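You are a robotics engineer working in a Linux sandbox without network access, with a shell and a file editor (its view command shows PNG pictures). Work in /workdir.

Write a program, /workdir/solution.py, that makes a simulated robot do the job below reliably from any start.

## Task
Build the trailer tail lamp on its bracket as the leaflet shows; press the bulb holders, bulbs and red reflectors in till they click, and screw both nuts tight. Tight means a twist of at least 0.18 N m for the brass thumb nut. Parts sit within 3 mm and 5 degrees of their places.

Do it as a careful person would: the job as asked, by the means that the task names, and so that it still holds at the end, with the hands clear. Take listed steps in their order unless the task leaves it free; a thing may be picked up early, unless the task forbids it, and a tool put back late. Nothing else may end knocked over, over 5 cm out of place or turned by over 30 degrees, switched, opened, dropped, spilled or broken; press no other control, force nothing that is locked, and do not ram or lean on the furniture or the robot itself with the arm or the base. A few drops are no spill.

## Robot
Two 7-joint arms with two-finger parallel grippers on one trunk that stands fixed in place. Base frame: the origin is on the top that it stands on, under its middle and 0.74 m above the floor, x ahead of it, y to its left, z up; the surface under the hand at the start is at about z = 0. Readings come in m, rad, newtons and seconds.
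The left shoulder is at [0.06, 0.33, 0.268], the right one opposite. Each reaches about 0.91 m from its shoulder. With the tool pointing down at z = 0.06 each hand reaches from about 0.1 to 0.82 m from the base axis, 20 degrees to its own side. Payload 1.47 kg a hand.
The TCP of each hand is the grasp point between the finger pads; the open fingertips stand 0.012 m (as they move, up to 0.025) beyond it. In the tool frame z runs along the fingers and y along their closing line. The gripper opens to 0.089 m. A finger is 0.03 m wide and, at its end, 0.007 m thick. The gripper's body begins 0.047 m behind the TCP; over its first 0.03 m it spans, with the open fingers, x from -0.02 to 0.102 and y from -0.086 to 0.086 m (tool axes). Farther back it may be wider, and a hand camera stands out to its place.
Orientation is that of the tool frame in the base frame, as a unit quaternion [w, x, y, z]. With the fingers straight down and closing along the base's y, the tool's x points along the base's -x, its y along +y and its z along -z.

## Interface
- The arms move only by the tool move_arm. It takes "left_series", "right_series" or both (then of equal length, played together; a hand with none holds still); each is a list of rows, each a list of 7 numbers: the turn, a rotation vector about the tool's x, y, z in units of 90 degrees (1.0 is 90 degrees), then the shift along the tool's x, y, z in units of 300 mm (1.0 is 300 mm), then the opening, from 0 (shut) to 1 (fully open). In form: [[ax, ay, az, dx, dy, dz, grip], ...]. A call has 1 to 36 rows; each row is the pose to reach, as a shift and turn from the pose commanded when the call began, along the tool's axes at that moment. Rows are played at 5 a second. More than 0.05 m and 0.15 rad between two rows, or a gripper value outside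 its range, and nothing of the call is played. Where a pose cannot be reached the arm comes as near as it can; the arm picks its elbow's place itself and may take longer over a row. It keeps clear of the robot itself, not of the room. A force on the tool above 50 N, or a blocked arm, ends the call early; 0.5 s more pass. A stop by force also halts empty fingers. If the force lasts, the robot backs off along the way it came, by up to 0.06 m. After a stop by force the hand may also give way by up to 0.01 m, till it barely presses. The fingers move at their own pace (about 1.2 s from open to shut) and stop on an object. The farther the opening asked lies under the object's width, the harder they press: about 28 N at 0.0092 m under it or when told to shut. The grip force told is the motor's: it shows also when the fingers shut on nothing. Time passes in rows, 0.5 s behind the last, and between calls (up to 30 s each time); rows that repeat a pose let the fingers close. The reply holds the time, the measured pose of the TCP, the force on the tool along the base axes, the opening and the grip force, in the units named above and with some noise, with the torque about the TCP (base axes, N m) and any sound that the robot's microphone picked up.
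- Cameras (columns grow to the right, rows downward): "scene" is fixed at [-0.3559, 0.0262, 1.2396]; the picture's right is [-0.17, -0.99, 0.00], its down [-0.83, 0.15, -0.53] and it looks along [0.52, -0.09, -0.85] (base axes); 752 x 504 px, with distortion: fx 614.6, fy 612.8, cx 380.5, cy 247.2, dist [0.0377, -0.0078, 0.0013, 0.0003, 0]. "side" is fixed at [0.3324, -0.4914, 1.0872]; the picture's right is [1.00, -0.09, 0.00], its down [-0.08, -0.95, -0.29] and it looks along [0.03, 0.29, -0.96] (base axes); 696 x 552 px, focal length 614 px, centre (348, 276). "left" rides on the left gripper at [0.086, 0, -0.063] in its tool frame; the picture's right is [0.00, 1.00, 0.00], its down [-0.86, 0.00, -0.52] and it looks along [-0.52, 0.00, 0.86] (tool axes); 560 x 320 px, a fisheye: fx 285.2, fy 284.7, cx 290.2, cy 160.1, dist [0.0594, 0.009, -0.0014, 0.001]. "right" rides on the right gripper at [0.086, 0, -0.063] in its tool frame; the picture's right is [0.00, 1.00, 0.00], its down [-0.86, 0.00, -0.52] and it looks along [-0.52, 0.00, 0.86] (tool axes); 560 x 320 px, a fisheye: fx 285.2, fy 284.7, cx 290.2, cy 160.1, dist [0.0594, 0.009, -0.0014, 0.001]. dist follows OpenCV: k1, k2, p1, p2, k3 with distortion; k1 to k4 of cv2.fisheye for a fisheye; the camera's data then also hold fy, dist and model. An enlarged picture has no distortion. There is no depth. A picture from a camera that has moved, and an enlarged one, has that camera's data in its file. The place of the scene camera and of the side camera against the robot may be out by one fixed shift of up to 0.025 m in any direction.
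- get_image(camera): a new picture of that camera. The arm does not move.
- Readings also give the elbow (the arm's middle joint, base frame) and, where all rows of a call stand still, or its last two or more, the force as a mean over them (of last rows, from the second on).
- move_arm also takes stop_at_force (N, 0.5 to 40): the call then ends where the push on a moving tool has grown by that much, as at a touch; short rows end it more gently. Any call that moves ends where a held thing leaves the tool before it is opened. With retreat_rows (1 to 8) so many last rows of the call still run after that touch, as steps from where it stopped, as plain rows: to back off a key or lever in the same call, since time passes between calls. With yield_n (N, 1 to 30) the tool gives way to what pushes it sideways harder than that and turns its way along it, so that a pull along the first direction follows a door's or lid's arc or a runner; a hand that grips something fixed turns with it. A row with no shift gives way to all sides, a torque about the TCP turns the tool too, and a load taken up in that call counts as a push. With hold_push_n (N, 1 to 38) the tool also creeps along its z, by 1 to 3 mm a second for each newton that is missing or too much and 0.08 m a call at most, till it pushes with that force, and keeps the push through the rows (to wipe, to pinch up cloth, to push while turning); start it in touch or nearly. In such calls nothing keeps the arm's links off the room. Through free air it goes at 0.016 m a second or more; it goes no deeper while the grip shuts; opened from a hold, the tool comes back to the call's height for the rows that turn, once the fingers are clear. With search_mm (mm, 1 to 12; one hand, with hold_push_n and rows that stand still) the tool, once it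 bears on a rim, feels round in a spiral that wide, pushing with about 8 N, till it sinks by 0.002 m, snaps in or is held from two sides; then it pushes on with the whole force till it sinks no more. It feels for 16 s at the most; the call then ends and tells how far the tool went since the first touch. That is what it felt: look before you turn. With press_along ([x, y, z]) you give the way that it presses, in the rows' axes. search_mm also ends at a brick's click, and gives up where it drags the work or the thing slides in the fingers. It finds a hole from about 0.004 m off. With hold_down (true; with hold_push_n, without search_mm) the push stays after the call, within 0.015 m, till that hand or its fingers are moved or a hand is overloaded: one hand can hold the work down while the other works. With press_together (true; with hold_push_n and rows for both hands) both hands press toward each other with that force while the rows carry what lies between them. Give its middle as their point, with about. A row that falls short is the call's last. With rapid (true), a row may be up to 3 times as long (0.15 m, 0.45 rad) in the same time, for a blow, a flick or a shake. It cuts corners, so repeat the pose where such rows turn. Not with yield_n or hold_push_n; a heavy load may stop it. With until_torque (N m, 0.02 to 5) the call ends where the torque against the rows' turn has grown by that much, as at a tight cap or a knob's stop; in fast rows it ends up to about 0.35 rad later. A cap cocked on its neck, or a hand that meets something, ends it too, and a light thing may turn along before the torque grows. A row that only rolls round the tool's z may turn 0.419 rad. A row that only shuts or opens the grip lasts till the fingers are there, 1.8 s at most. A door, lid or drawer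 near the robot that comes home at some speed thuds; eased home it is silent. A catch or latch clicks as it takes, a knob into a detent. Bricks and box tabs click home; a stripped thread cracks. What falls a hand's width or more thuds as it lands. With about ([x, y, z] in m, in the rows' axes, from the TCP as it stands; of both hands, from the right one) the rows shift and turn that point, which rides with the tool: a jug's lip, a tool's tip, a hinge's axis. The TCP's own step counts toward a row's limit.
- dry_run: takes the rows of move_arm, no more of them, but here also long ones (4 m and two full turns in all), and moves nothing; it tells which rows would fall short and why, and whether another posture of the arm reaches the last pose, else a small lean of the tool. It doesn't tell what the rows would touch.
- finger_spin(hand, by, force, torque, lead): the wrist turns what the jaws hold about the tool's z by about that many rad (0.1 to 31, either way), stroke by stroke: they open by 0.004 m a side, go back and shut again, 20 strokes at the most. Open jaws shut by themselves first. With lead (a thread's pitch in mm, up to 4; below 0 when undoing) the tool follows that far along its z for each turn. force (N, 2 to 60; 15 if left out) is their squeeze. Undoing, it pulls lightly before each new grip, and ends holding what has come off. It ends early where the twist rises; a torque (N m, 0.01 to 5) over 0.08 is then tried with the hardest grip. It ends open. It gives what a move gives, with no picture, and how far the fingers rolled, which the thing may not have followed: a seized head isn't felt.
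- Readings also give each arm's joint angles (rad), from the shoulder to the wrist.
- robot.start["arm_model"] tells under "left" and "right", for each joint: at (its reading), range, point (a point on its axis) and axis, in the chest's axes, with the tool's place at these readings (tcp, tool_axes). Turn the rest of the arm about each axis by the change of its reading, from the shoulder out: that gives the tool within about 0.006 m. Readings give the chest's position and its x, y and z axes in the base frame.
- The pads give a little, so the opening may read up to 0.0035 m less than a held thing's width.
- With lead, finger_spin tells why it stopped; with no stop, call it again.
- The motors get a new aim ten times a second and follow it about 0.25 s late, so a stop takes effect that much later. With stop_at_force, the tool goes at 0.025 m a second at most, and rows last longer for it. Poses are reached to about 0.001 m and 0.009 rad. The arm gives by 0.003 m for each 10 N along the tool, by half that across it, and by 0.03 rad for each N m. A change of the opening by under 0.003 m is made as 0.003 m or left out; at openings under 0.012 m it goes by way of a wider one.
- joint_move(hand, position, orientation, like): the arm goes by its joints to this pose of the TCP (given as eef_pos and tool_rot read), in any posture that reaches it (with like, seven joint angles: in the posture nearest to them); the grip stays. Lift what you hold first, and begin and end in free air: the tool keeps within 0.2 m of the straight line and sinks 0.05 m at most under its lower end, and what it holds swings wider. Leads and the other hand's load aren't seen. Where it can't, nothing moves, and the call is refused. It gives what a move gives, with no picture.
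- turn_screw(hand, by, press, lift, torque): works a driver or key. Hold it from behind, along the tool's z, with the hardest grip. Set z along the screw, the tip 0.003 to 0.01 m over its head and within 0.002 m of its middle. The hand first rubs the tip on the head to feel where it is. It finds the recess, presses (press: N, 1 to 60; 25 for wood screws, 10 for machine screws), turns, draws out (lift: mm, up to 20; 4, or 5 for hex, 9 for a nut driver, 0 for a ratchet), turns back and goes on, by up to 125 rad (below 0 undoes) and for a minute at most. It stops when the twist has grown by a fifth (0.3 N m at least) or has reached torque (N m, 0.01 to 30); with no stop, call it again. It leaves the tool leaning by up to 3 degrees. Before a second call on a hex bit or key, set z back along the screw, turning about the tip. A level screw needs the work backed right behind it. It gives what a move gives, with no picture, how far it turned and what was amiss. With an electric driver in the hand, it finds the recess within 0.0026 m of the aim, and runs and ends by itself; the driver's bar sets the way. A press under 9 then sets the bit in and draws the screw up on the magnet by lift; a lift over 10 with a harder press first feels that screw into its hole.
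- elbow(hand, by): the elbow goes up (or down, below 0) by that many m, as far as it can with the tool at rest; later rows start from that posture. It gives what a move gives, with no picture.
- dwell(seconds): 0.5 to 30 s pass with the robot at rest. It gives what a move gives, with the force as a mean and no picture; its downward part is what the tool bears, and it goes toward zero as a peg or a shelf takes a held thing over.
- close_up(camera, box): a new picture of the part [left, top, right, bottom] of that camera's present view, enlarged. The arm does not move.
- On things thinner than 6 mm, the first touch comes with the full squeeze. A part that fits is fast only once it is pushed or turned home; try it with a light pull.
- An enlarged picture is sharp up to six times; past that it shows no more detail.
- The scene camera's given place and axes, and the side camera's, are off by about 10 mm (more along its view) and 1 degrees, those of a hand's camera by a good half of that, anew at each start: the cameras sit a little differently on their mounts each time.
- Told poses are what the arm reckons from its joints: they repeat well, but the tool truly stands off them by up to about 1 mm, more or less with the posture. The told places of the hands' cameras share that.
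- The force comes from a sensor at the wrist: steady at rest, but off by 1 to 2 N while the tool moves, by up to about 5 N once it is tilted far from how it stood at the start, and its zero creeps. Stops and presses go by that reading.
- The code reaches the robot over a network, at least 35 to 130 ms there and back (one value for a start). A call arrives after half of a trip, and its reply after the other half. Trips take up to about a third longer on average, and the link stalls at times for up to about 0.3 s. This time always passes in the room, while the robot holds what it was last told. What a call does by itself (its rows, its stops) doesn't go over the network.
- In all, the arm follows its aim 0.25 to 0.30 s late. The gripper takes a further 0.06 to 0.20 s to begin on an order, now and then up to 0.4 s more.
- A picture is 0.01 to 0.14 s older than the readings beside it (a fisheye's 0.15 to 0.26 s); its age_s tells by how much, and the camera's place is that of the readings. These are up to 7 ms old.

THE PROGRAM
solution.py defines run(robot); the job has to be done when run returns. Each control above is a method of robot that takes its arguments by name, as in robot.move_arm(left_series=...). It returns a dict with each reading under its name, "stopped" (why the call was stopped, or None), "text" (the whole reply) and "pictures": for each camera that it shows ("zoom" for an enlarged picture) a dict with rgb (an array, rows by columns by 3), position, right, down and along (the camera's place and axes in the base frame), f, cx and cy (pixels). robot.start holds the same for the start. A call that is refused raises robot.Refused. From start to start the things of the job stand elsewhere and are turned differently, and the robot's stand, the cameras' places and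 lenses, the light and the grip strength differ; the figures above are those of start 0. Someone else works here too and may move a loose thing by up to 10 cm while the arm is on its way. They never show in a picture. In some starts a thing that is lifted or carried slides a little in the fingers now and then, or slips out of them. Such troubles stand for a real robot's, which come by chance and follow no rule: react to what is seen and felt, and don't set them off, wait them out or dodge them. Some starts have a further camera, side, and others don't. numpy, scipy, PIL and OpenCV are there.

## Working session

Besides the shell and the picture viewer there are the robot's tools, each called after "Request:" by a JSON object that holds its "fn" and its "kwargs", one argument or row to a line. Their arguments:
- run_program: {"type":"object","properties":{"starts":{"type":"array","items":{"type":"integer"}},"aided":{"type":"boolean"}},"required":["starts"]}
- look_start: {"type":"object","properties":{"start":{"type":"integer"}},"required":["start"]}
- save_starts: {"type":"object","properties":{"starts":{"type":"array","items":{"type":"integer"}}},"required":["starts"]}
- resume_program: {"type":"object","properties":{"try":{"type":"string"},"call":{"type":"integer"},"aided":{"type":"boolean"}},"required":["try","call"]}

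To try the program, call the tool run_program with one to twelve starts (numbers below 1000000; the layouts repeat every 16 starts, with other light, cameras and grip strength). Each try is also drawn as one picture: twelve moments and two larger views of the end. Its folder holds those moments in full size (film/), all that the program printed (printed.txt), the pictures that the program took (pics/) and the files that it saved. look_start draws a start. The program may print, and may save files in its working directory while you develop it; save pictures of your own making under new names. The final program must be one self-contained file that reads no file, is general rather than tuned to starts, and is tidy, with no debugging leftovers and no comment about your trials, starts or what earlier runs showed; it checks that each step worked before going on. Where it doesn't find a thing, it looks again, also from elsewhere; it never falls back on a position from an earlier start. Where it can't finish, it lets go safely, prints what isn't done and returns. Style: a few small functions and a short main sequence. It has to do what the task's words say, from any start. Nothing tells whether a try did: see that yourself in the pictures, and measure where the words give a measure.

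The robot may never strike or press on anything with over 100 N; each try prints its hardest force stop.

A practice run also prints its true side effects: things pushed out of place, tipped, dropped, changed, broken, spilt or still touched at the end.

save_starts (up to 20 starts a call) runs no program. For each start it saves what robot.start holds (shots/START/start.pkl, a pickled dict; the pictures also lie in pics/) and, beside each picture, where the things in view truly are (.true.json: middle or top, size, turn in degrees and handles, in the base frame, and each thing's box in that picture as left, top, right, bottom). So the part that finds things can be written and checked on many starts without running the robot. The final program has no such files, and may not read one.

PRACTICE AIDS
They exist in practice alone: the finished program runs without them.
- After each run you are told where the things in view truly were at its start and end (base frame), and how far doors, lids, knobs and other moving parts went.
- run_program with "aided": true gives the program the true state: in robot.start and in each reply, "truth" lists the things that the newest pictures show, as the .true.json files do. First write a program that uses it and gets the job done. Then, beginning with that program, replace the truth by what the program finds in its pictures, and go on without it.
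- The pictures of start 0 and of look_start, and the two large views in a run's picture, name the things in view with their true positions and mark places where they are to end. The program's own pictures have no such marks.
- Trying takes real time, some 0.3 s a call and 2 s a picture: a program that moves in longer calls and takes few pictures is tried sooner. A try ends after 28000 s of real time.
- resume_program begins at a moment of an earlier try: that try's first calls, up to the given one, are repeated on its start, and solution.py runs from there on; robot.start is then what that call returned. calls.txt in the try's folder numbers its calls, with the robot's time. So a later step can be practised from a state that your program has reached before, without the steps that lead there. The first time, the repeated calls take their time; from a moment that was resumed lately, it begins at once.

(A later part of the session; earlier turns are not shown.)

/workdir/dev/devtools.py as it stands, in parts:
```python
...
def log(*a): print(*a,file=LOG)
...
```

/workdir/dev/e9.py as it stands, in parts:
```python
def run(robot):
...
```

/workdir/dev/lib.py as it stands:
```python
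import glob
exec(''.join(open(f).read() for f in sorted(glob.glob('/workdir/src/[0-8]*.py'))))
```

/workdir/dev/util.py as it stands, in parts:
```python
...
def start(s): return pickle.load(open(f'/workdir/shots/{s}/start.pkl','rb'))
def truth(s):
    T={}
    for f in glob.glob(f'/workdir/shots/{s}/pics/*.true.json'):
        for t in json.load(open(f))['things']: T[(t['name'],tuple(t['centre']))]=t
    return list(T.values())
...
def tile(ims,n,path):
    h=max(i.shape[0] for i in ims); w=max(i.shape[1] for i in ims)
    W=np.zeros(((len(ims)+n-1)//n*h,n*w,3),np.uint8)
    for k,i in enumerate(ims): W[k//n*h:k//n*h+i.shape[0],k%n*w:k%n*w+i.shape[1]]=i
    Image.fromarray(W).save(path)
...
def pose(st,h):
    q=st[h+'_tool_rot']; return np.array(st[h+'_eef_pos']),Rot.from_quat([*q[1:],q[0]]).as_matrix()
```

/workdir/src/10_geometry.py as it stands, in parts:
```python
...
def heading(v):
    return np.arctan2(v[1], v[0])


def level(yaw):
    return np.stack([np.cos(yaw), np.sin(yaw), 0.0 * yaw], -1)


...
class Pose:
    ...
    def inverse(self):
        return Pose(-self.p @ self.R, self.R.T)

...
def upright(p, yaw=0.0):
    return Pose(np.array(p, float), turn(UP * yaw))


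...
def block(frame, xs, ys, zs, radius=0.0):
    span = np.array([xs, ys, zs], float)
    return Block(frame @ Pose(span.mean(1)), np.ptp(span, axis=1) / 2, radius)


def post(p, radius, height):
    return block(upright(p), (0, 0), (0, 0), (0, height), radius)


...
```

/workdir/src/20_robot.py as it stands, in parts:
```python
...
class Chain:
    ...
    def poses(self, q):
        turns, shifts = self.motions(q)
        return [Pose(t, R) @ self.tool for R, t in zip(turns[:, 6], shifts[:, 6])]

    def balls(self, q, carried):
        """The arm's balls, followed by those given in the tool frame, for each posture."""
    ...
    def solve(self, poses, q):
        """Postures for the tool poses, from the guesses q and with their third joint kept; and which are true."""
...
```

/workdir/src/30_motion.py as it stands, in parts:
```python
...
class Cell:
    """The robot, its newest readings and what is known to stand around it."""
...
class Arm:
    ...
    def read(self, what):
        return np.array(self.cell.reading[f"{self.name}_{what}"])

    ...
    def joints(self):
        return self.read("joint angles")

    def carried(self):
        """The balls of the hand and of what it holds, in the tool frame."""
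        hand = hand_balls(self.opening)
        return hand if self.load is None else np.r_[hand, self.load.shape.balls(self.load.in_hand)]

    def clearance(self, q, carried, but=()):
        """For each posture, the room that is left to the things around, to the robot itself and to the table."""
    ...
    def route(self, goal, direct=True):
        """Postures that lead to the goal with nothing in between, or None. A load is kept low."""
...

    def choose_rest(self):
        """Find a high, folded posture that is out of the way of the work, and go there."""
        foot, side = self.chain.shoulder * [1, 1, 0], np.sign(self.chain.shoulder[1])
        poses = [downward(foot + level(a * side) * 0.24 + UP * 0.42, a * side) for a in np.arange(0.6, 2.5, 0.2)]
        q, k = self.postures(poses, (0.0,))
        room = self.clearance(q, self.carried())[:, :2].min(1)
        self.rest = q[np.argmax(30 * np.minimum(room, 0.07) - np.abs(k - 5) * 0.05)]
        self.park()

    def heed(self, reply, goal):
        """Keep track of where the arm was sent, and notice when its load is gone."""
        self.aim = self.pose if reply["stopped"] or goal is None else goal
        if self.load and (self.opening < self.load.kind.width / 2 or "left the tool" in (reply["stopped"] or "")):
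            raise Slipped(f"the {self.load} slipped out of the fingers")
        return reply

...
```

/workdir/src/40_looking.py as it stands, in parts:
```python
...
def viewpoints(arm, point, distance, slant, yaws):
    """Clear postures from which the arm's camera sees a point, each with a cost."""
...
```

```bash
cd /workdir; cat dev/exp_common.py; cat dev/e8.py; cat shots/0/pics/000_scene.true.json | head -60; ls shots/0 shots/0/pics
```

```text
MOUNT=Pose(np.array([.086,0,-.063]),Rotation.from_matrix(np.array([[0,1,0],[-.8563,0,-.5165],[-.5165,0,.8563]]).T).as_matrix())
def zoom(arm,name,P,size):
    d=(arm.pose@MOUNT).inverse()@np.array(P,float)
    r=np.hypot(d[0],d[1])+1e-9; t=np.arctan2(r,d[2]); t*=1+.0594*t*t+.009*t**4
    c=np.array([290.2,160.1])+285*d[:2]/r*t; r=285*np.arctan(size/2/np.linalg.norm(d))
    box=[max(0,c[0]-r),max(0,c[1]-r),min(560,c[0]+r),min(320,c[1]+r)]
    return snap(arm.cell,arm.name,name,[int(round(v)) for v in box])
def goto(arm,pose):
    q,_=arm.postures([pose]); q=q[np.argsort(abs(q[:,2]))]
    for k in q[:3]:
        if arm.travel(k): return
    raise Trouble('no way %s'%pose.p)
def settle(arm,pose,n=3,tol=.00025):
    for i in range(n):
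        e=pose.p-arm.pose.p; w=turn_vector(pose.R@arm.pose.R.T); print('    err',e*1000,w*1000)
        if np.linalg.norm(e)<tol and np.linalg.norm(w)<.004: break
        arm.move(pose)
BR=upright([.370,-.0495,0],-np.pi/2)
def setup(robot):
    c=Cell(robot); c.fixed['lamp']=block(BR,(-.14,.14),(-.03,.03),(0,.07)); c.fixed['leaf']=block(BR,(-.25,.22),(.2,.4),(0,.32))
    for a in c.arms: a.asked=min(FULL_OPEN,a.opening+.0002) if a.read('gripper_force')<5 else 0
    return c,*c.arms
def pick(arm,xy,yaw,ztip,w,opening):
    z=ztip+tip_reach(w); goto(arm,downward([*xy,.13],yaw)); arm.asked=opening
    g=downward([*xy,z],yaw); arm.move(g.shifted(UP*.02)); arm.move(g,.01); settle(arm,g); arm.set_fingers(0); return g
def hold(r,low,w,lean=0.,lying=False):
    s=(r-.002-.015*np.cos(lean))*np.sign(lean) if lying else .01*np.sin(lean)
    t=downward([s,0,low+.015*abs(np.sin(lean))],0,lean); return t@Pose(np.array([0,0,-tip_reach(w)]))
def best(arm,poses,opening,back=None,swivels=(0,.6,-.6)):
    q,k=arm.postures(poses,swivels); t,r=arm.clearance(q,arm.carried(opening))
    cost=-np.minimum(r,.06)*30+.1*abs(q[:,2])+.05*abs(q[:,6])+.1*abs(q[:,4])+100*(t<.0)
    for i in np.argsort(cost)[:6]:
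        g=poses[k[i]]; h=g.shifted(back(g)); qq,ok=arm.chain.solve([h],[q[i]])
        print('   try',g.p,round(g.yaw,2),q[i],round(t[i],3),round(r[i],3),ok)
        if ok[0] and arm.travel(qq[0]):
            if arm.can_move(g): arm.aim=h; return g
    raise Trouble('none')
YAWS=np.arange(16)*np.pi/8
def take(arm,poses,opening,name=None,at=None,size=.08):
    g=best(arm,poses,opening,lambda g:-.07*g.R[:,2]); arm.set_fingers(opening)
    if name: zoom(arm,name+'_look',at,size)
    arm.move(g.shifted(-.015*g.R[:,2])); arm.move(g,.005); arm.set_fingers(0); arm.move(g.shifted(UP*.07),.025)
    if name: zoom(arm,name+'_held',arm.pose@[0,0,.025],size)
    return g
def bring(arm,poses,up):
    g=best(arm,poses,None,lambda g:UP*(up+.03)); arm.move(g.shifted(UP*up),.015); return g
def press(arm,P,h,yaws,name):
    arm.set_fingers(0)
    g=bring(arm,[downward(P+UP*(h+.0245),y) for y in yaws],.02)
    arm.move(g.shifted(-UP*.012),.001,stop_at_force=3)
    for f in (10,15,20,25,30,35,38):
        if 'heard' in arm.stay(5,hold_push_n=f)['text']: break
    arm.move(g.shifted(UP*.06)); zoom(arm,name,P+UP*h/2,.1)
def servo(arm,forces,lat=.0002):
    zero=np.array(arm.stay(3)[arm.name+'_contact_force']) if False else 0
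    f=arm.read('contact_force')
    for want in forces:
        d=np.array([lat*f[0],lat*f[1],.0003*(f[2]-want)]); g=arm.aim.shifted(d); rows=arm.rows(g,.0015)
        r=arm.cell.call('move_arm',**{arm.name+'_series':np.array(rows+[rows[-1]]*2).tolist()}); arm.aim=g
        f=arm.read('contact_force')
        if 'heard' in r['text'] or r['stopped']: return True
def press2(arm,P,h,yaws,name,w=.012):
    arm.set_fingers(w)
    g=bring(arm,[downward(P+UP*(h+tip_reach(w)),y) for y in yaws],.02)
    arm.move(g.shifted(-UP*.012),.002,stop_at_force=3); arm.aim=arm.pose
    servo(arm,(6,12,18,24,30,36,41,44))
    arm.move(arm.aim.shifted(UP*.06)); arm.aim=arm.pose; zoom(arm,name,P+UP*h/2,.1)
def world(c):
    c.fixed['lamp']=block(BR,(-.14,.14),(-.03,.03),(0,.013))
    for s in(-1,1): c.fixed[s]=post(BR@[s*.12,0,0],.004,.07)
    c.fixed['cover']=block(upright([.37,-.275,0]),(-.14,.14),(-.03,.03),(0,.034))
    for k,xy in enumerate(([.375,-.447],[.182,-.276],[.527,-.462])): c.fixed[f'lens{k}']=post([*xy,0],.025,.038)
BR=upright([.370,-.050,0],-np.pi/2)
S=lambda k,z:BR@[(k-1)*.062,0,z]
def world2(c):
    world(c); O=upright([0,0,0])
    c.fixed['cups']=block(BR,(-.062,.062),(0,0),(0,.044),.0255)
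    c.fixed['plate']=block(BR,(-.16,.16),(-.093,.047),(0,.004))
    c.fixed['strip']=block(O,(.23,.51),(.145,.205),(0,.012))
    c.fixed['rack']=block(O,(.23,.32),(.22,.35),(0,.015))
    c.fixed['tape']=post([.7,.52,0],.06,.05); c.fixed['wall']=block(O,(.77,.9),(-1,1),(0,1))
    for n,xy,r,h in (('nut0',(.3575,.262),.012,.015),('nut1',(.48,.273),.012,.015),('refl0',(.388,.395),.02,.012),('refl1',(.566,.278),.02,.012),('bulb1',(.424,.309),.02,.019),('bulb2',(.504,.405),.02,.019)): c.fixed[n]=post([*xy,0],r,h)
def best(arm,poses,opening,back=None,swivels=(0,.6,-.6)):
    q,k=arm.postures(poses,swivels); t,r=arm.clearance(q,arm.carried(opening))
    cost=-np.minimum(r,.06)*30+.1*abs(q[:,2])+.05*abs(q[:,6])+.1*abs(q[:,4])+100*(t<.0)-np.minimum(t,.01)*100
    for i in np.argsort(cost)[:8]:
        g=poses[k[i]]; h=g.shifted(back(g)); qq,ok=arm.chain.solve([h],[q[i]])
        print('   try',g.p,round(g.yaw,2),q[i],round(t[i],3),round(r[i],3),ok)
        if ok[0] and arm.travel(qq[0]):
            if arm.can_move(g): arm.aim=h; return g
    raise Trouble('none')
def probe(arm,start,ends,tag):
    try: goto(arm,start)
    except Trouble as e: print('nogo',tag); return
    for end in ends:
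        rows=arm.rows(end,.008); n=len(rows)
        t=arm.cell.robot.dry_run(**{arm.name+'_series':np.array(rows).tolist()})['text']
        poses=[Pose(start.p+(end.p-start.p)*k/n,start.R) for k in range(1,n+1)]
        q,ok=arm.chain.solve(poses,[arm.joints]*n); th,ro=arm.clearance(q,arm.carried())
        print(tag,end.p,'n',n,'ok',ok.sum(),np.round(ro*1000).astype(int).tolist(),'\n     ',t[:420])
def run(robot):
    c,L,R=setup(robot); world2(c); L.set_fingers(.045); R.set_fingers(.045)
    goto(R,downward([.1,-.65,.3],-1.5))
    for yaw in (-.8,.8,-2.4):
        probe(L,downward([.2,.1,.1],yaw),[downward(p,yaw) for p in ([.03,.02,.04],[.0,.07,.04],[.11,.25,.04])],f'mast {yaw}')
    probe(L,downward([.26,.25,.1],-.4,-.5),[downward(p,-.4,-.5) for p in ([.11,.31,.04],)],'base lean')
    probe(L,downward([.26,.25,.1],-.4,-.8),[downward(p,-.4,-.8) for p in ([.11,.31,.04],)],'base lean')
    goto(L,downward([.1,.65,.3],1.5))
    for yaw in (1.1,2.7,-.5):
        probe(R,downward([.27,.13,.1],yaw),[downward(p,yaw) for p in ([.12,.29,.04],[.2,.35,.04])],f'other {yaw}')
{"time_s": 0.0, "things": [{"name": "blue lamp gasket", "centre": [0.244, -0.003, 0.014], "size": [0.28, 0.06, 0.004], "yaw": 45.0, "tilt": 0, "foot_top_z": [0.012, 0.016], "box": [274, 281, 394, 364]}, {"name": "black lamp cover", "centre": [0.494, -0.444, 0.017], "size": [0.28, 0.06, 0.034], "yaw": 46.0, "tilt": 0, "foot_top_z": [0.0, 0.034], "box": [441, 161, 556, 237]}, {"name": "chrome reflector cup", "centre": [0.558, -0.513, 0.013], "size": [0.051, 0.051, 0.026], "yaw": 77.0, "tilt": 0, "foot_top_z": [0.0, 0.026], "box": [505, 164, 527, 186]}, {"name": "orange lamp lens", "centre": [0.296, -0.3, 0.019], "size": [0.051, 0.051, 0.038], "yaw": -13.0, "tilt": 0, "foot_top_z": [0.0, 0.038], "box": [448, 266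, 471, 289]}, {"name": "chrome reflector cup", "centre": [0.709, -0.322, 0.013], "size": [0.051, 0.051, 0.026], "yaw": 171.0, "tilt": 0, "foot_top_z": [0.0, 0.026], "box": [419, 129, 439, 151]}, {"name": "red lamp lens", "centre": [0.617, -0.46, 0.019], "size": [0.051, 0.051, 0.038], "yaw": 41.0, "tilt": 0, "foot_top_z": [0.0, 0.038], "box": [479, 155, 500, 170]}, {"name": "chrome reflector cup", "centre": [0.58, -0.246, 0.013], "size": [0.051, 0.051, 0.026], "yaw": 93.0, "tilt": 0, "foot_top_z": [0.0, 0.026], "box": [400, 171, 421, 194]}, {"name": "white lamp lens", "centre": [0.718, -0.504, 0.019], "size": [0.051, 0.051, 0.038], "yaw": -156.0, "tilt": 0, "foot_top_z": [0.0, 0.038]}, {"name": "nylon washer", "centre": [0.14, 0.082, 0.02], "size": [0.022, 0.022, 0.003], "yaw": -41.0, "tilt": 0, "foot_top_z": [0.018, 0.021], "box": [292, 362, 303, 373]}, {"name": "nylon washer", "centre": [0.178, 0.049, 0.02], "size": [0.022, 0.022, 0.003], "yaw": -41.0, "tilt": 0, "foot_top_z": [0.018, 0.021], "box": [306, 343, 317, 353]}, {"name": "orange bulb holder", "centre": [0.061, -0.223, 0.014], "size": [0.024, 0.024, 0.028], "yaw": 153.0, "tilt": 0, "foot_top_z": [0.0, 0.028], "box": [445, 373, 458, 387]}, {"name": "orange lamp bulb", "centre": [0.178, -0.163, 0.009], "size": [0.019, 0.019, 0.043], "yaw": -148.0, "tilt": 91, "foot_top_z": [-0.002, 0.02], "box": [401, 326, 420, 343]}, {"name": "red bulb holder", "centre": [0.448, -0.063, 0.014], "size": [0.024, 0.024, 0.028], "yaw": -76.0, "tilt": 0, "foot_top_z": [0.0, 0.028], "box": [341, 229, 351, 242]}, {"name": "red lamp bulb", "centre": [0.207, -0.327, 0.009], "size": [0.019, 0.019, 0.043], "yaw": -140.0, "tilt": 91, "foot_top_z": [0.0, 0.019], "box": [472, 302, 491, 320]}, {"name": "white bulb holder", "centre": [-0.03, 0.078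, 0.014], "size": [0.024, 0.024, 0.028], "yaw": -9.0, "tilt": 0, "foot_top_z": [0.0, 0.028], "box": [302, 444, 316, 460]}, {"name": "white lamp bulb", "centre": [0.255, -0.208, 0.01], "size": [0.019, 0.019, 0.043], "yaw": 18.0, "tilt": 91, "foot_top_z": [-0.002, 0.022], "box": [425, 293, 433, 303]}]}shots/0:
pics
start.pkl

shots/0/pics:
000_left.json
000_left.png
000_left.true.json
000_right.json
000_right.png
000_right.true.json
000_scene.json
000_scene.png
000_scene.true.json
000_side.json
000_side.png
000_side.true.json
```

```bash
cd /workdir/dev; cat > sheet.py <<'E'
import sys,glob,cv2,numpy as np
from PIL import Image
from util import tile
def sheet(files,path,n=4,scale=1.0):
    ims=[]
    for f in files:
        im=np.array(Image.open(f).convert('RGB')); im=cv2.resize(im,None,fx=scale,fy=scale,interpolation=cv2.INTER_AREA)
        cv2.putText(im,f.split('/')[-1][:-4],(3,12),0,.42,(255,0,255),1); ims.append(im)
    tile(ims,n,path)
if __name__=='__main__':
    n=int(sys.argv[1]); s=float(sys.argv[2]); sheet(sys.argv[3:],'/tmp/a.png',n,s); print(Image.open(sys.argv[3]).size)
E
python3 sheet.py 4 0.8 ../runs/015_start0/v*.png
```

```text
(560, 560)
```

View /tmp/a.png

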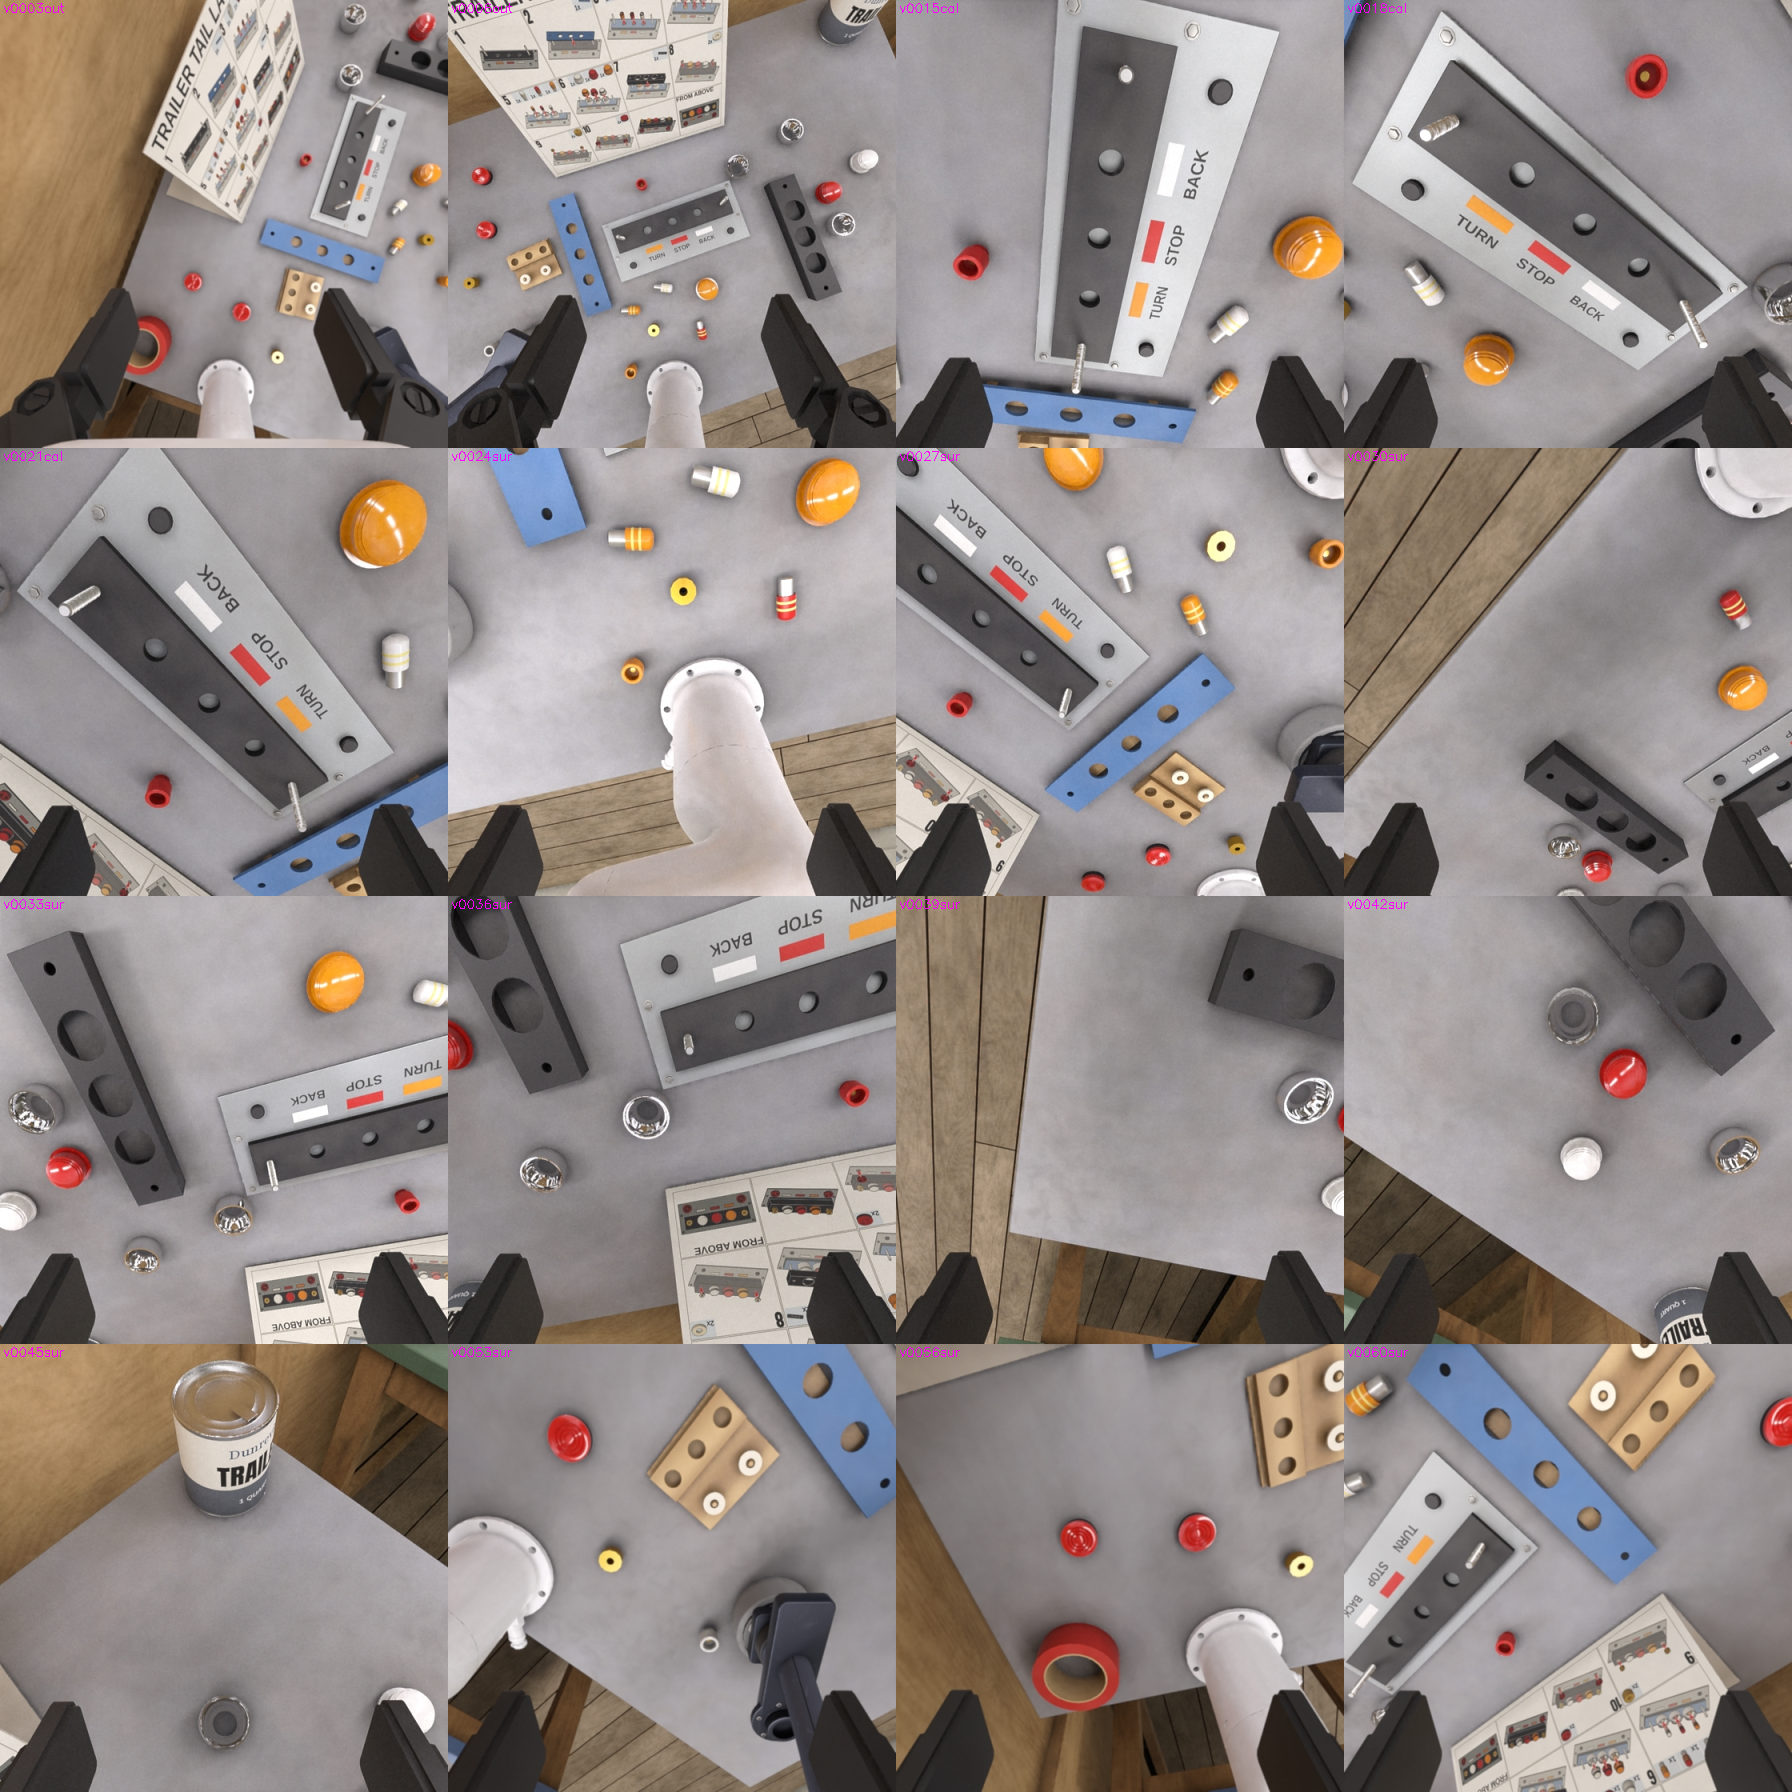

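```bash
cd /workdir/dev; cat > mock.py <<'E'
import pickle,numpy as np
from scipy.spatial.transform import Rotation
class Mock:
    """kinematic stand-in for the robot"""
    class Refused(Exception): pass
    def __init__(self,s,L):
        self.L=L; self.start=pickle.load(open(f'/workdir/shots/{s}/start.pkl','rb'))
        self.r={k:v for k,v in self.start.items() if k not in('pictures','arm_model')}; self.r['stopped']=None; self.r['text']=''
        self.ch={h:L['Chain'](self.start['arm_model'][h],np.array(self.start['chest position'])) for h in('left','right')}
        for h in self.ch: self.setq(h,np.array(self.r[h+'_joint angles'])); self.start[h+'_eef_pos']=self.r[h+'_eef_pos']; self.start[h+'_tool_rot']=self.r[h+'_tool_rot']
    def setq(self,h,q):
        P=self.ch[h].poses(q[None])[0]; self.r[h+'_joint angles']=q.tolist(); self.r[h+'_eef_pos']=P.p.tolist(); self.r[h+'_tool_rot']=np.roll(Rotation.from_matrix(P.R).as_quat(),1).tolist()
    def joint_move(self,hand,position,orientation,like):
        self.r['clock']+=1.2+np.abs(np.array(like)-self.r[hand+'_joint angles']).max(); self.setq(hand,np.array(like)); return dict(self.r)
    def dwell(self,seconds): self.r['clock']+=seconds; return dict(self.r)
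    def dry_run(self,**k): return dict(text='all fine')
    def move_arm(self,**k):
        for h in self.ch:
            if h+'_series' in k:
                rows=np.array(k[h+'_series']); q=np.array(self.r[h+'_joint angles']); P=self.ch[h].poses(q[None])[0]
                g=P@self.L['Pose'](rows[-1,3:6]*.3,self.L['turn'](rows[-1,:3]*np.pi/2)); qq,ok=self.ch[h].solve([g],[q])
                if not ok[0]: print('   mock: falls short',g.p)
                self.setq(h,qq[0]); self.r[h+'_gripper_width']=rows[-1,6]*.089; self.r['clock']+=.6+.2*len(rows)
        return dict(self.r)
    def close_up(self,camera,box):
        q=np.array(self.r[camera+'_joint angles']); C=self.ch[camera].poses(q[None])[0]@self.L['CAMERA']; self.r['clock']+=.2
        return dict(pictures=dict(zoom=dict(rgb=np.zeros((560,560,3),np.uint8),f=450.,cx=280.,cy=280.,position=C.p,right=C.R[:,0],down=C.R[:,1],along=C.R[:,2])))
E
cat > t1.py <<'E'
from util import truth
exec(open('lib.py').read()); from mock import Mock; import time,sys
np.set_printoptions(precision=3,suppress=True,linewidth=170)
s=int(sys.argv[1]); robot=Mock(s,globals()); c=Cell(robot); T=truth(s)
g=[t for t in T if 'gasket' in t['name']][0]
v=level(np.radians(g['yaw'])); p=np.array(g['centre'])*[1,1,0]; v*=np.sign(v@p); yaw=heading(v)-np.pi/2
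B=upright(p+level(yaw)*.225,yaw); c.lamp=B; print(B.p,yaw)
c.fixed['bench']=[block(B,(-.28,.26),(.14,.4),(0,.1)),block(B,(-.28,.26),(.19,.4),(0,.32)),block(B,(-2,2),(.39,.6),(0,2)),post(B@[.53,.32,0],.09,.14),block(B,(-.14,.14),(-.03,.03),(0,.03))]
for arm in c.arms: print(arm.clearance(arm.joints[None],arm.carried())); arm.choose_rest(); print(arm.rest,arm.pose.p,arm.clearance(arm.joints[None],arm.carried()))
L=c.arms[0]
for k in range(3):
    f=viewpoints(L,B@[0,-.02,0],.3,.45,k*2*np.pi/3+np.array([-.6,-.2,.2,.6])); f.sort(key=lambda f:f[0]); print(k,len(f))
    for cost,_,q in f[:3]:
        t=time.time(); w=L.route(q); print('  ',round(cost,2),q,L.clearance(q[None],L.carried()),w and len(w),round(time.time()-t,2))
E
python3 t1.py 0
```

```text
[ 0.403 -0.162  0.   ] -0.7853981633974483
[[0.025 0.089 0.206]]Traceback (most recent call last):
  File "/workdir/dev/t1.py", line 9, in <module>
    for arm in c.arms: print(arm.clearance(arm.joints[None],arm.carried())); arm.choose_rest(); print(arm.rest,arm.pose.p,arm.clearance(arm.joints[None],arm.carried()))
                                                                             ~~~~~~~~~~~~~~~^^
  File "<string>", line 412, in choose_rest
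  File "<string>", line 402, in park
Trouble: the left arm finds no way out of the other's way
```

```bash
cd /workdir/dev; cat > t2.py <<'E'
from util import truth
exec(open('lib.py').read()); from mock import Mock; import time,sys
np.set_printoptions(precision=3,suppress=True,linewidth=170)
for s in range(16):
    robot=Mock(s,globals()); c=Cell(robot); T=truth(s)
    if s==0:
        for a in c.arms: print(a.chain.low,a.chain.high,'\n',a.chain.axes.round(2).tolist())
        a=c.arms[0]
        for q in ([0,0,0,2,0,1,0],[0,0,0,1,0,1,0],[0,-.3,0,.9,0,1.5,0],[0,-.3,0,.5,0,1.5,0],[0,-.4,0,1.2,0,1.7,0],[0,-.6,0,1.6,0,1.7,0],[0,-.5,0,2.2,0,.5,0]):
            q=np.array([q],float); b=a.chain.balls(q,a.carried())[0]; P=a.chain.poses(q)[0]
            print(q,P.p,P.R[:,2],'front',(b[:,0]+b[:,3]-.06).max().round(3),'back',(b[:,0]-b[:,3]-.06).min().round(3),'top',(b[:,2]+b[:,3]).max().round(2))
    g=[t for t in T if 'gasket' in t['name']][0]
    v=level(np.radians(g['yaw'])); p=np.array(g['centre'])*[1,1,0]; v*=np.sign(v@p); yaw=heading(v)-np.pi/2
    B=upright(p+level(yaw)*.225,yaw)
    print(s,B.p[:2],'v dir',round(np.degrees(heading(v))),'shoulders uv',[(B.inverse()@a.chain.shoulder)[:2] for a in c.arms],'start',[a.pose.p for a in c.arms])
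E
python3 t2.py
```

```text
[-3.054 -2.025 -3.054 -0.052 -3.054 -1.658 -3.054] [3.054 2.059 3.054 3.159 3.054 3.107 3.054] 
 [[0.0, 0.0, -1.0], [0.77, 0.64, 0.0], [0.2, -0.25, -0.95], [0.62, 0.78, -0.07], [-0.78, 0.62, 0.1], [0.63, 0.78, -0.0], [0.0, 0.0, 1.0]]
[-3.054 -2.025 -3.054 -0.052 -3.054 -1.658 -3.054] [3.054 2.059 3.054 3.159 3.054 3.107 3.054] 
 [[0.0, 0.0, 1.0], [-0.99, 0.17, 0.0], [-0.12, -0.72, 0.69], [-0.44, 0.66, 0.61], [0.82, 0.58, -0.04], [-0.58, 0.82, -0.0], [0.0, -0.0, -1.0]]
[[0. 0. 0. 2. 0. 1. 0.]] [0.566 0.33  0.255] [ 0.141  0.    -0.99 ] front 0.605 back -0.062 top 0.66
[[0. 0. 0. 1. 0. 1. 0.]] [0.615 0.33  0.777] [ 0.909  0.    -0.416] front 0.571 back -0.062 top 0.93
[[ 0.  -0.3  0.   0.9  0.   1.5  0. ]] [0.404 0.33  0.831] [ 0.863  0.    -0.505] front 0.361 back -0.131 top 1.01
[[ 0.  -0.3  0.   0.5  0.   1.5  0. ]] [0.27  0.33  0.958] [ 0.992  0.    -0.129] front 0.224 back -0.155 top 1.08
[[ 0.  -0.4  0.   1.2  0.   1.7  0. ]] [0.394 0.33  0.7  ] [ 0.599  0.    -0.801] front 0.382 back -0.153 top 0.95
[[ 0.  -0.6  0.   1.6  0.   1.7  0. ]] [0.358 0.33  0.599] [ 0.427 -0.    -0.904] front 0.368 back -0.202 top 0.88
[[ 0.  -0.5  0.   2.2  0.   0.5  0. ]] [0.559 0.33  0.499] [ 0.809  0.    -0.588] front 0.517 back -0.174 top 0.7
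0 [ 0.403 -0.162] v dir 45 shoulders uv [array([-0.591,  0.105]), array([-0.124, -0.361])] start [array([0.375, 0.111, 0.357]), array([ 0.44 , -0.323,  0.292])]
1 [ 0.214 -0.249] v dir 3 shoulders uv [array([-0.586, -0.123]), array([ 0.073, -0.158])] start [array([ 0.463, -0.023,  0.298]), array([ 0.352, -0.401,  0.341])]
2 [0.387 0.168] v dir -46 shoulders uv [array([ 0.123, -0.344]), array([0.581, 0.131])] start [array([0.372, 0.499, 0.323]), array([0.388, 0.054, 0.333])]
3 [0.423 0.159] v dir -45 shoulders uv [array([ 0.136, -0.377]), array([0.602, 0.089])] start [array([0.357, 0.451, 0.332]), array([0.388, 0.052, 0.345])]
4 [0.37  0.203] v dir 2 shoulders uv [array([-0.138, -0.305]), array([ 0.522, -0.328])] start [array([0.187, 0.71 , 0.308]), array([0.455, 0.084, 0.273])]
5 [ 0.397 -0.051] v dir 0 shoulders uv [array([-0.381, -0.337]), array([ 0.279, -0.337])] start [array([0.407, 0.22 , 0.31 ]), array([ 0.373, -0.123,  0.314])]
6 [ 0.242 -0.248] v dir 1 shoulders uv [array([-0.581, -0.172]), array([ 0.079, -0.183])] start [array([0.503, 0.02 , 0.349]), array([ 0.322, -0.408,  0.365])]
7 [0.427 0.133] v dir -40 shoulders uv [array([ 0.085, -0.408]), array([0.591, 0.016])] start [array([0.374, 0.521, 0.303]), array([0.464, 0.008, 0.326])]
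8 [ 0.37 -0.05] v dir 0 shoulders uv [array([-0.38, -0.31]), array([ 0.28, -0.31])] start [array([0.393, 0.391, 0.299]), array([ 0.46 , -0.052,  0.361])]
9 [ 0.32 -0.05] v dir 0 shoulders uv [array([-0.38, -0.26]), array([ 0.28, -0.26])] start [array([0.432, 0.418, 0.335]), array([ 0.462, -0.006,  0.36 ])]
10 [ 0.37 -0.05] v dir 0 shoulders uv [array([-0.38, -0.31]), array([ 0.28, -0.31])] start [array([0.461, 0.446, 0.359]), array([0.463, 0.022, 0.289])]
11 [ 0.311 -0.041] v dir -1 shoulders uv [array([-0.367, -0.258]), array([ 0.293, -0.246])] start [array([0.408, 0.387, 0.337]), array([ 0.382, -0.087,  0.323])]
12 [0.403 0.163] v dir -45 shoulders uv [array([ 0.124, -0.36 ]), array([0.591, 0.106])] start [array([0.332, 0.428, 0.375]), array([0.454, 0.088, 0.281])]
13 [0.291 0.208] v dir 1 shoulders uv [array([-0.126, -0.229]), array([ 0.534, -0.24 ])] start [array([0.443, 0.463, 0.361]), array([0.462, 0.019, 0.351])]
14 [ 0.356 -0.066] v dir -1 shoulders uv [array([-0.391, -0.303]), array([ 0.269, -0.292])] start [array([0.362, 0.288, 0.362]), array([ 0.385, -0.073,  0.323])]
15 [0.403 0.163] v dir -45 shoulders uv [array([ 0.124, -0.361]), array([0.591, 0.106])] start [array([0.399, 0.501, 0.277]), array([0.388, 0.056, 0.308])]
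```

```bash
cd /workdir; python3 - <<'E'
import re
s=open('src/30_motion.py').read()
a=s.index('    def choose_rest(self):'); b=s.index('    def heed(')
s=s[:a]+'''    def choose_rest(self):
        """Settle on a raised posture to wait in, turned away from the other arm as far as there is room."""
        outward = np.sign(self.chain.shoulder[1]) * self.chain.sense
        q = np.array([[outward * a, -0.5, 0.0, 1.3, 0.0, 1.7, 0.0] for a in np.arange(-0.5, 0.6, 0.1)])
        free = np.logical_and.accumulate(self.clearance(q, self.carried())[:, 0] > 0.04)
        self.rest = q[max(free.sum() - 1, 0)]

'''+s[b:]
open('src/30_motion.py','w').write(s)
E
cd dev; cat > t3.py <<'E'
from util import truth
import os,sys,time
exec(open('lib.py').read()); from mock import Mock
os.makedirs('/tmp/m',exist_ok=True); src=open('devtools.py').read()+open('e9.py').read(); os.chdir('/tmp/m'); exec(src)
for s in map(int,sys.argv[1:]):
    robot=Mock(s,globals()); robot.start['truth']=truth(s); log('START',s); t=time.time(); run(robot); print(s,round(time.time()-t,1))
E
python3 t3.py $(seq 0 15); grep -c . /tmp/m/log.txt; awk '/START/{printf "\n%s ",$2} /picture/{printf "%s ",substr($2,6,1)} /no view/{printf "X "} /False/{printf "F "}' /tmp/m/log.txt
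```

```text
3

0 Traceback (most recent call last):
  File "/workdir/dev/t3.py", line 6, in <module>
    robot=Mock(s,globals()); robot.start['truth']=truth(s); log('START',s); t=time.time(); run(robot); print(s,round(time.time()-t,1))
                                                                                           ~~~^^^^^^^
  File "<string>", line 46, in run
  File "<string>", line 26, in _saved
  File "<string>", line 454, in __init__
  File "<string>", line 15, in _logged
KeyError: 'text'
```

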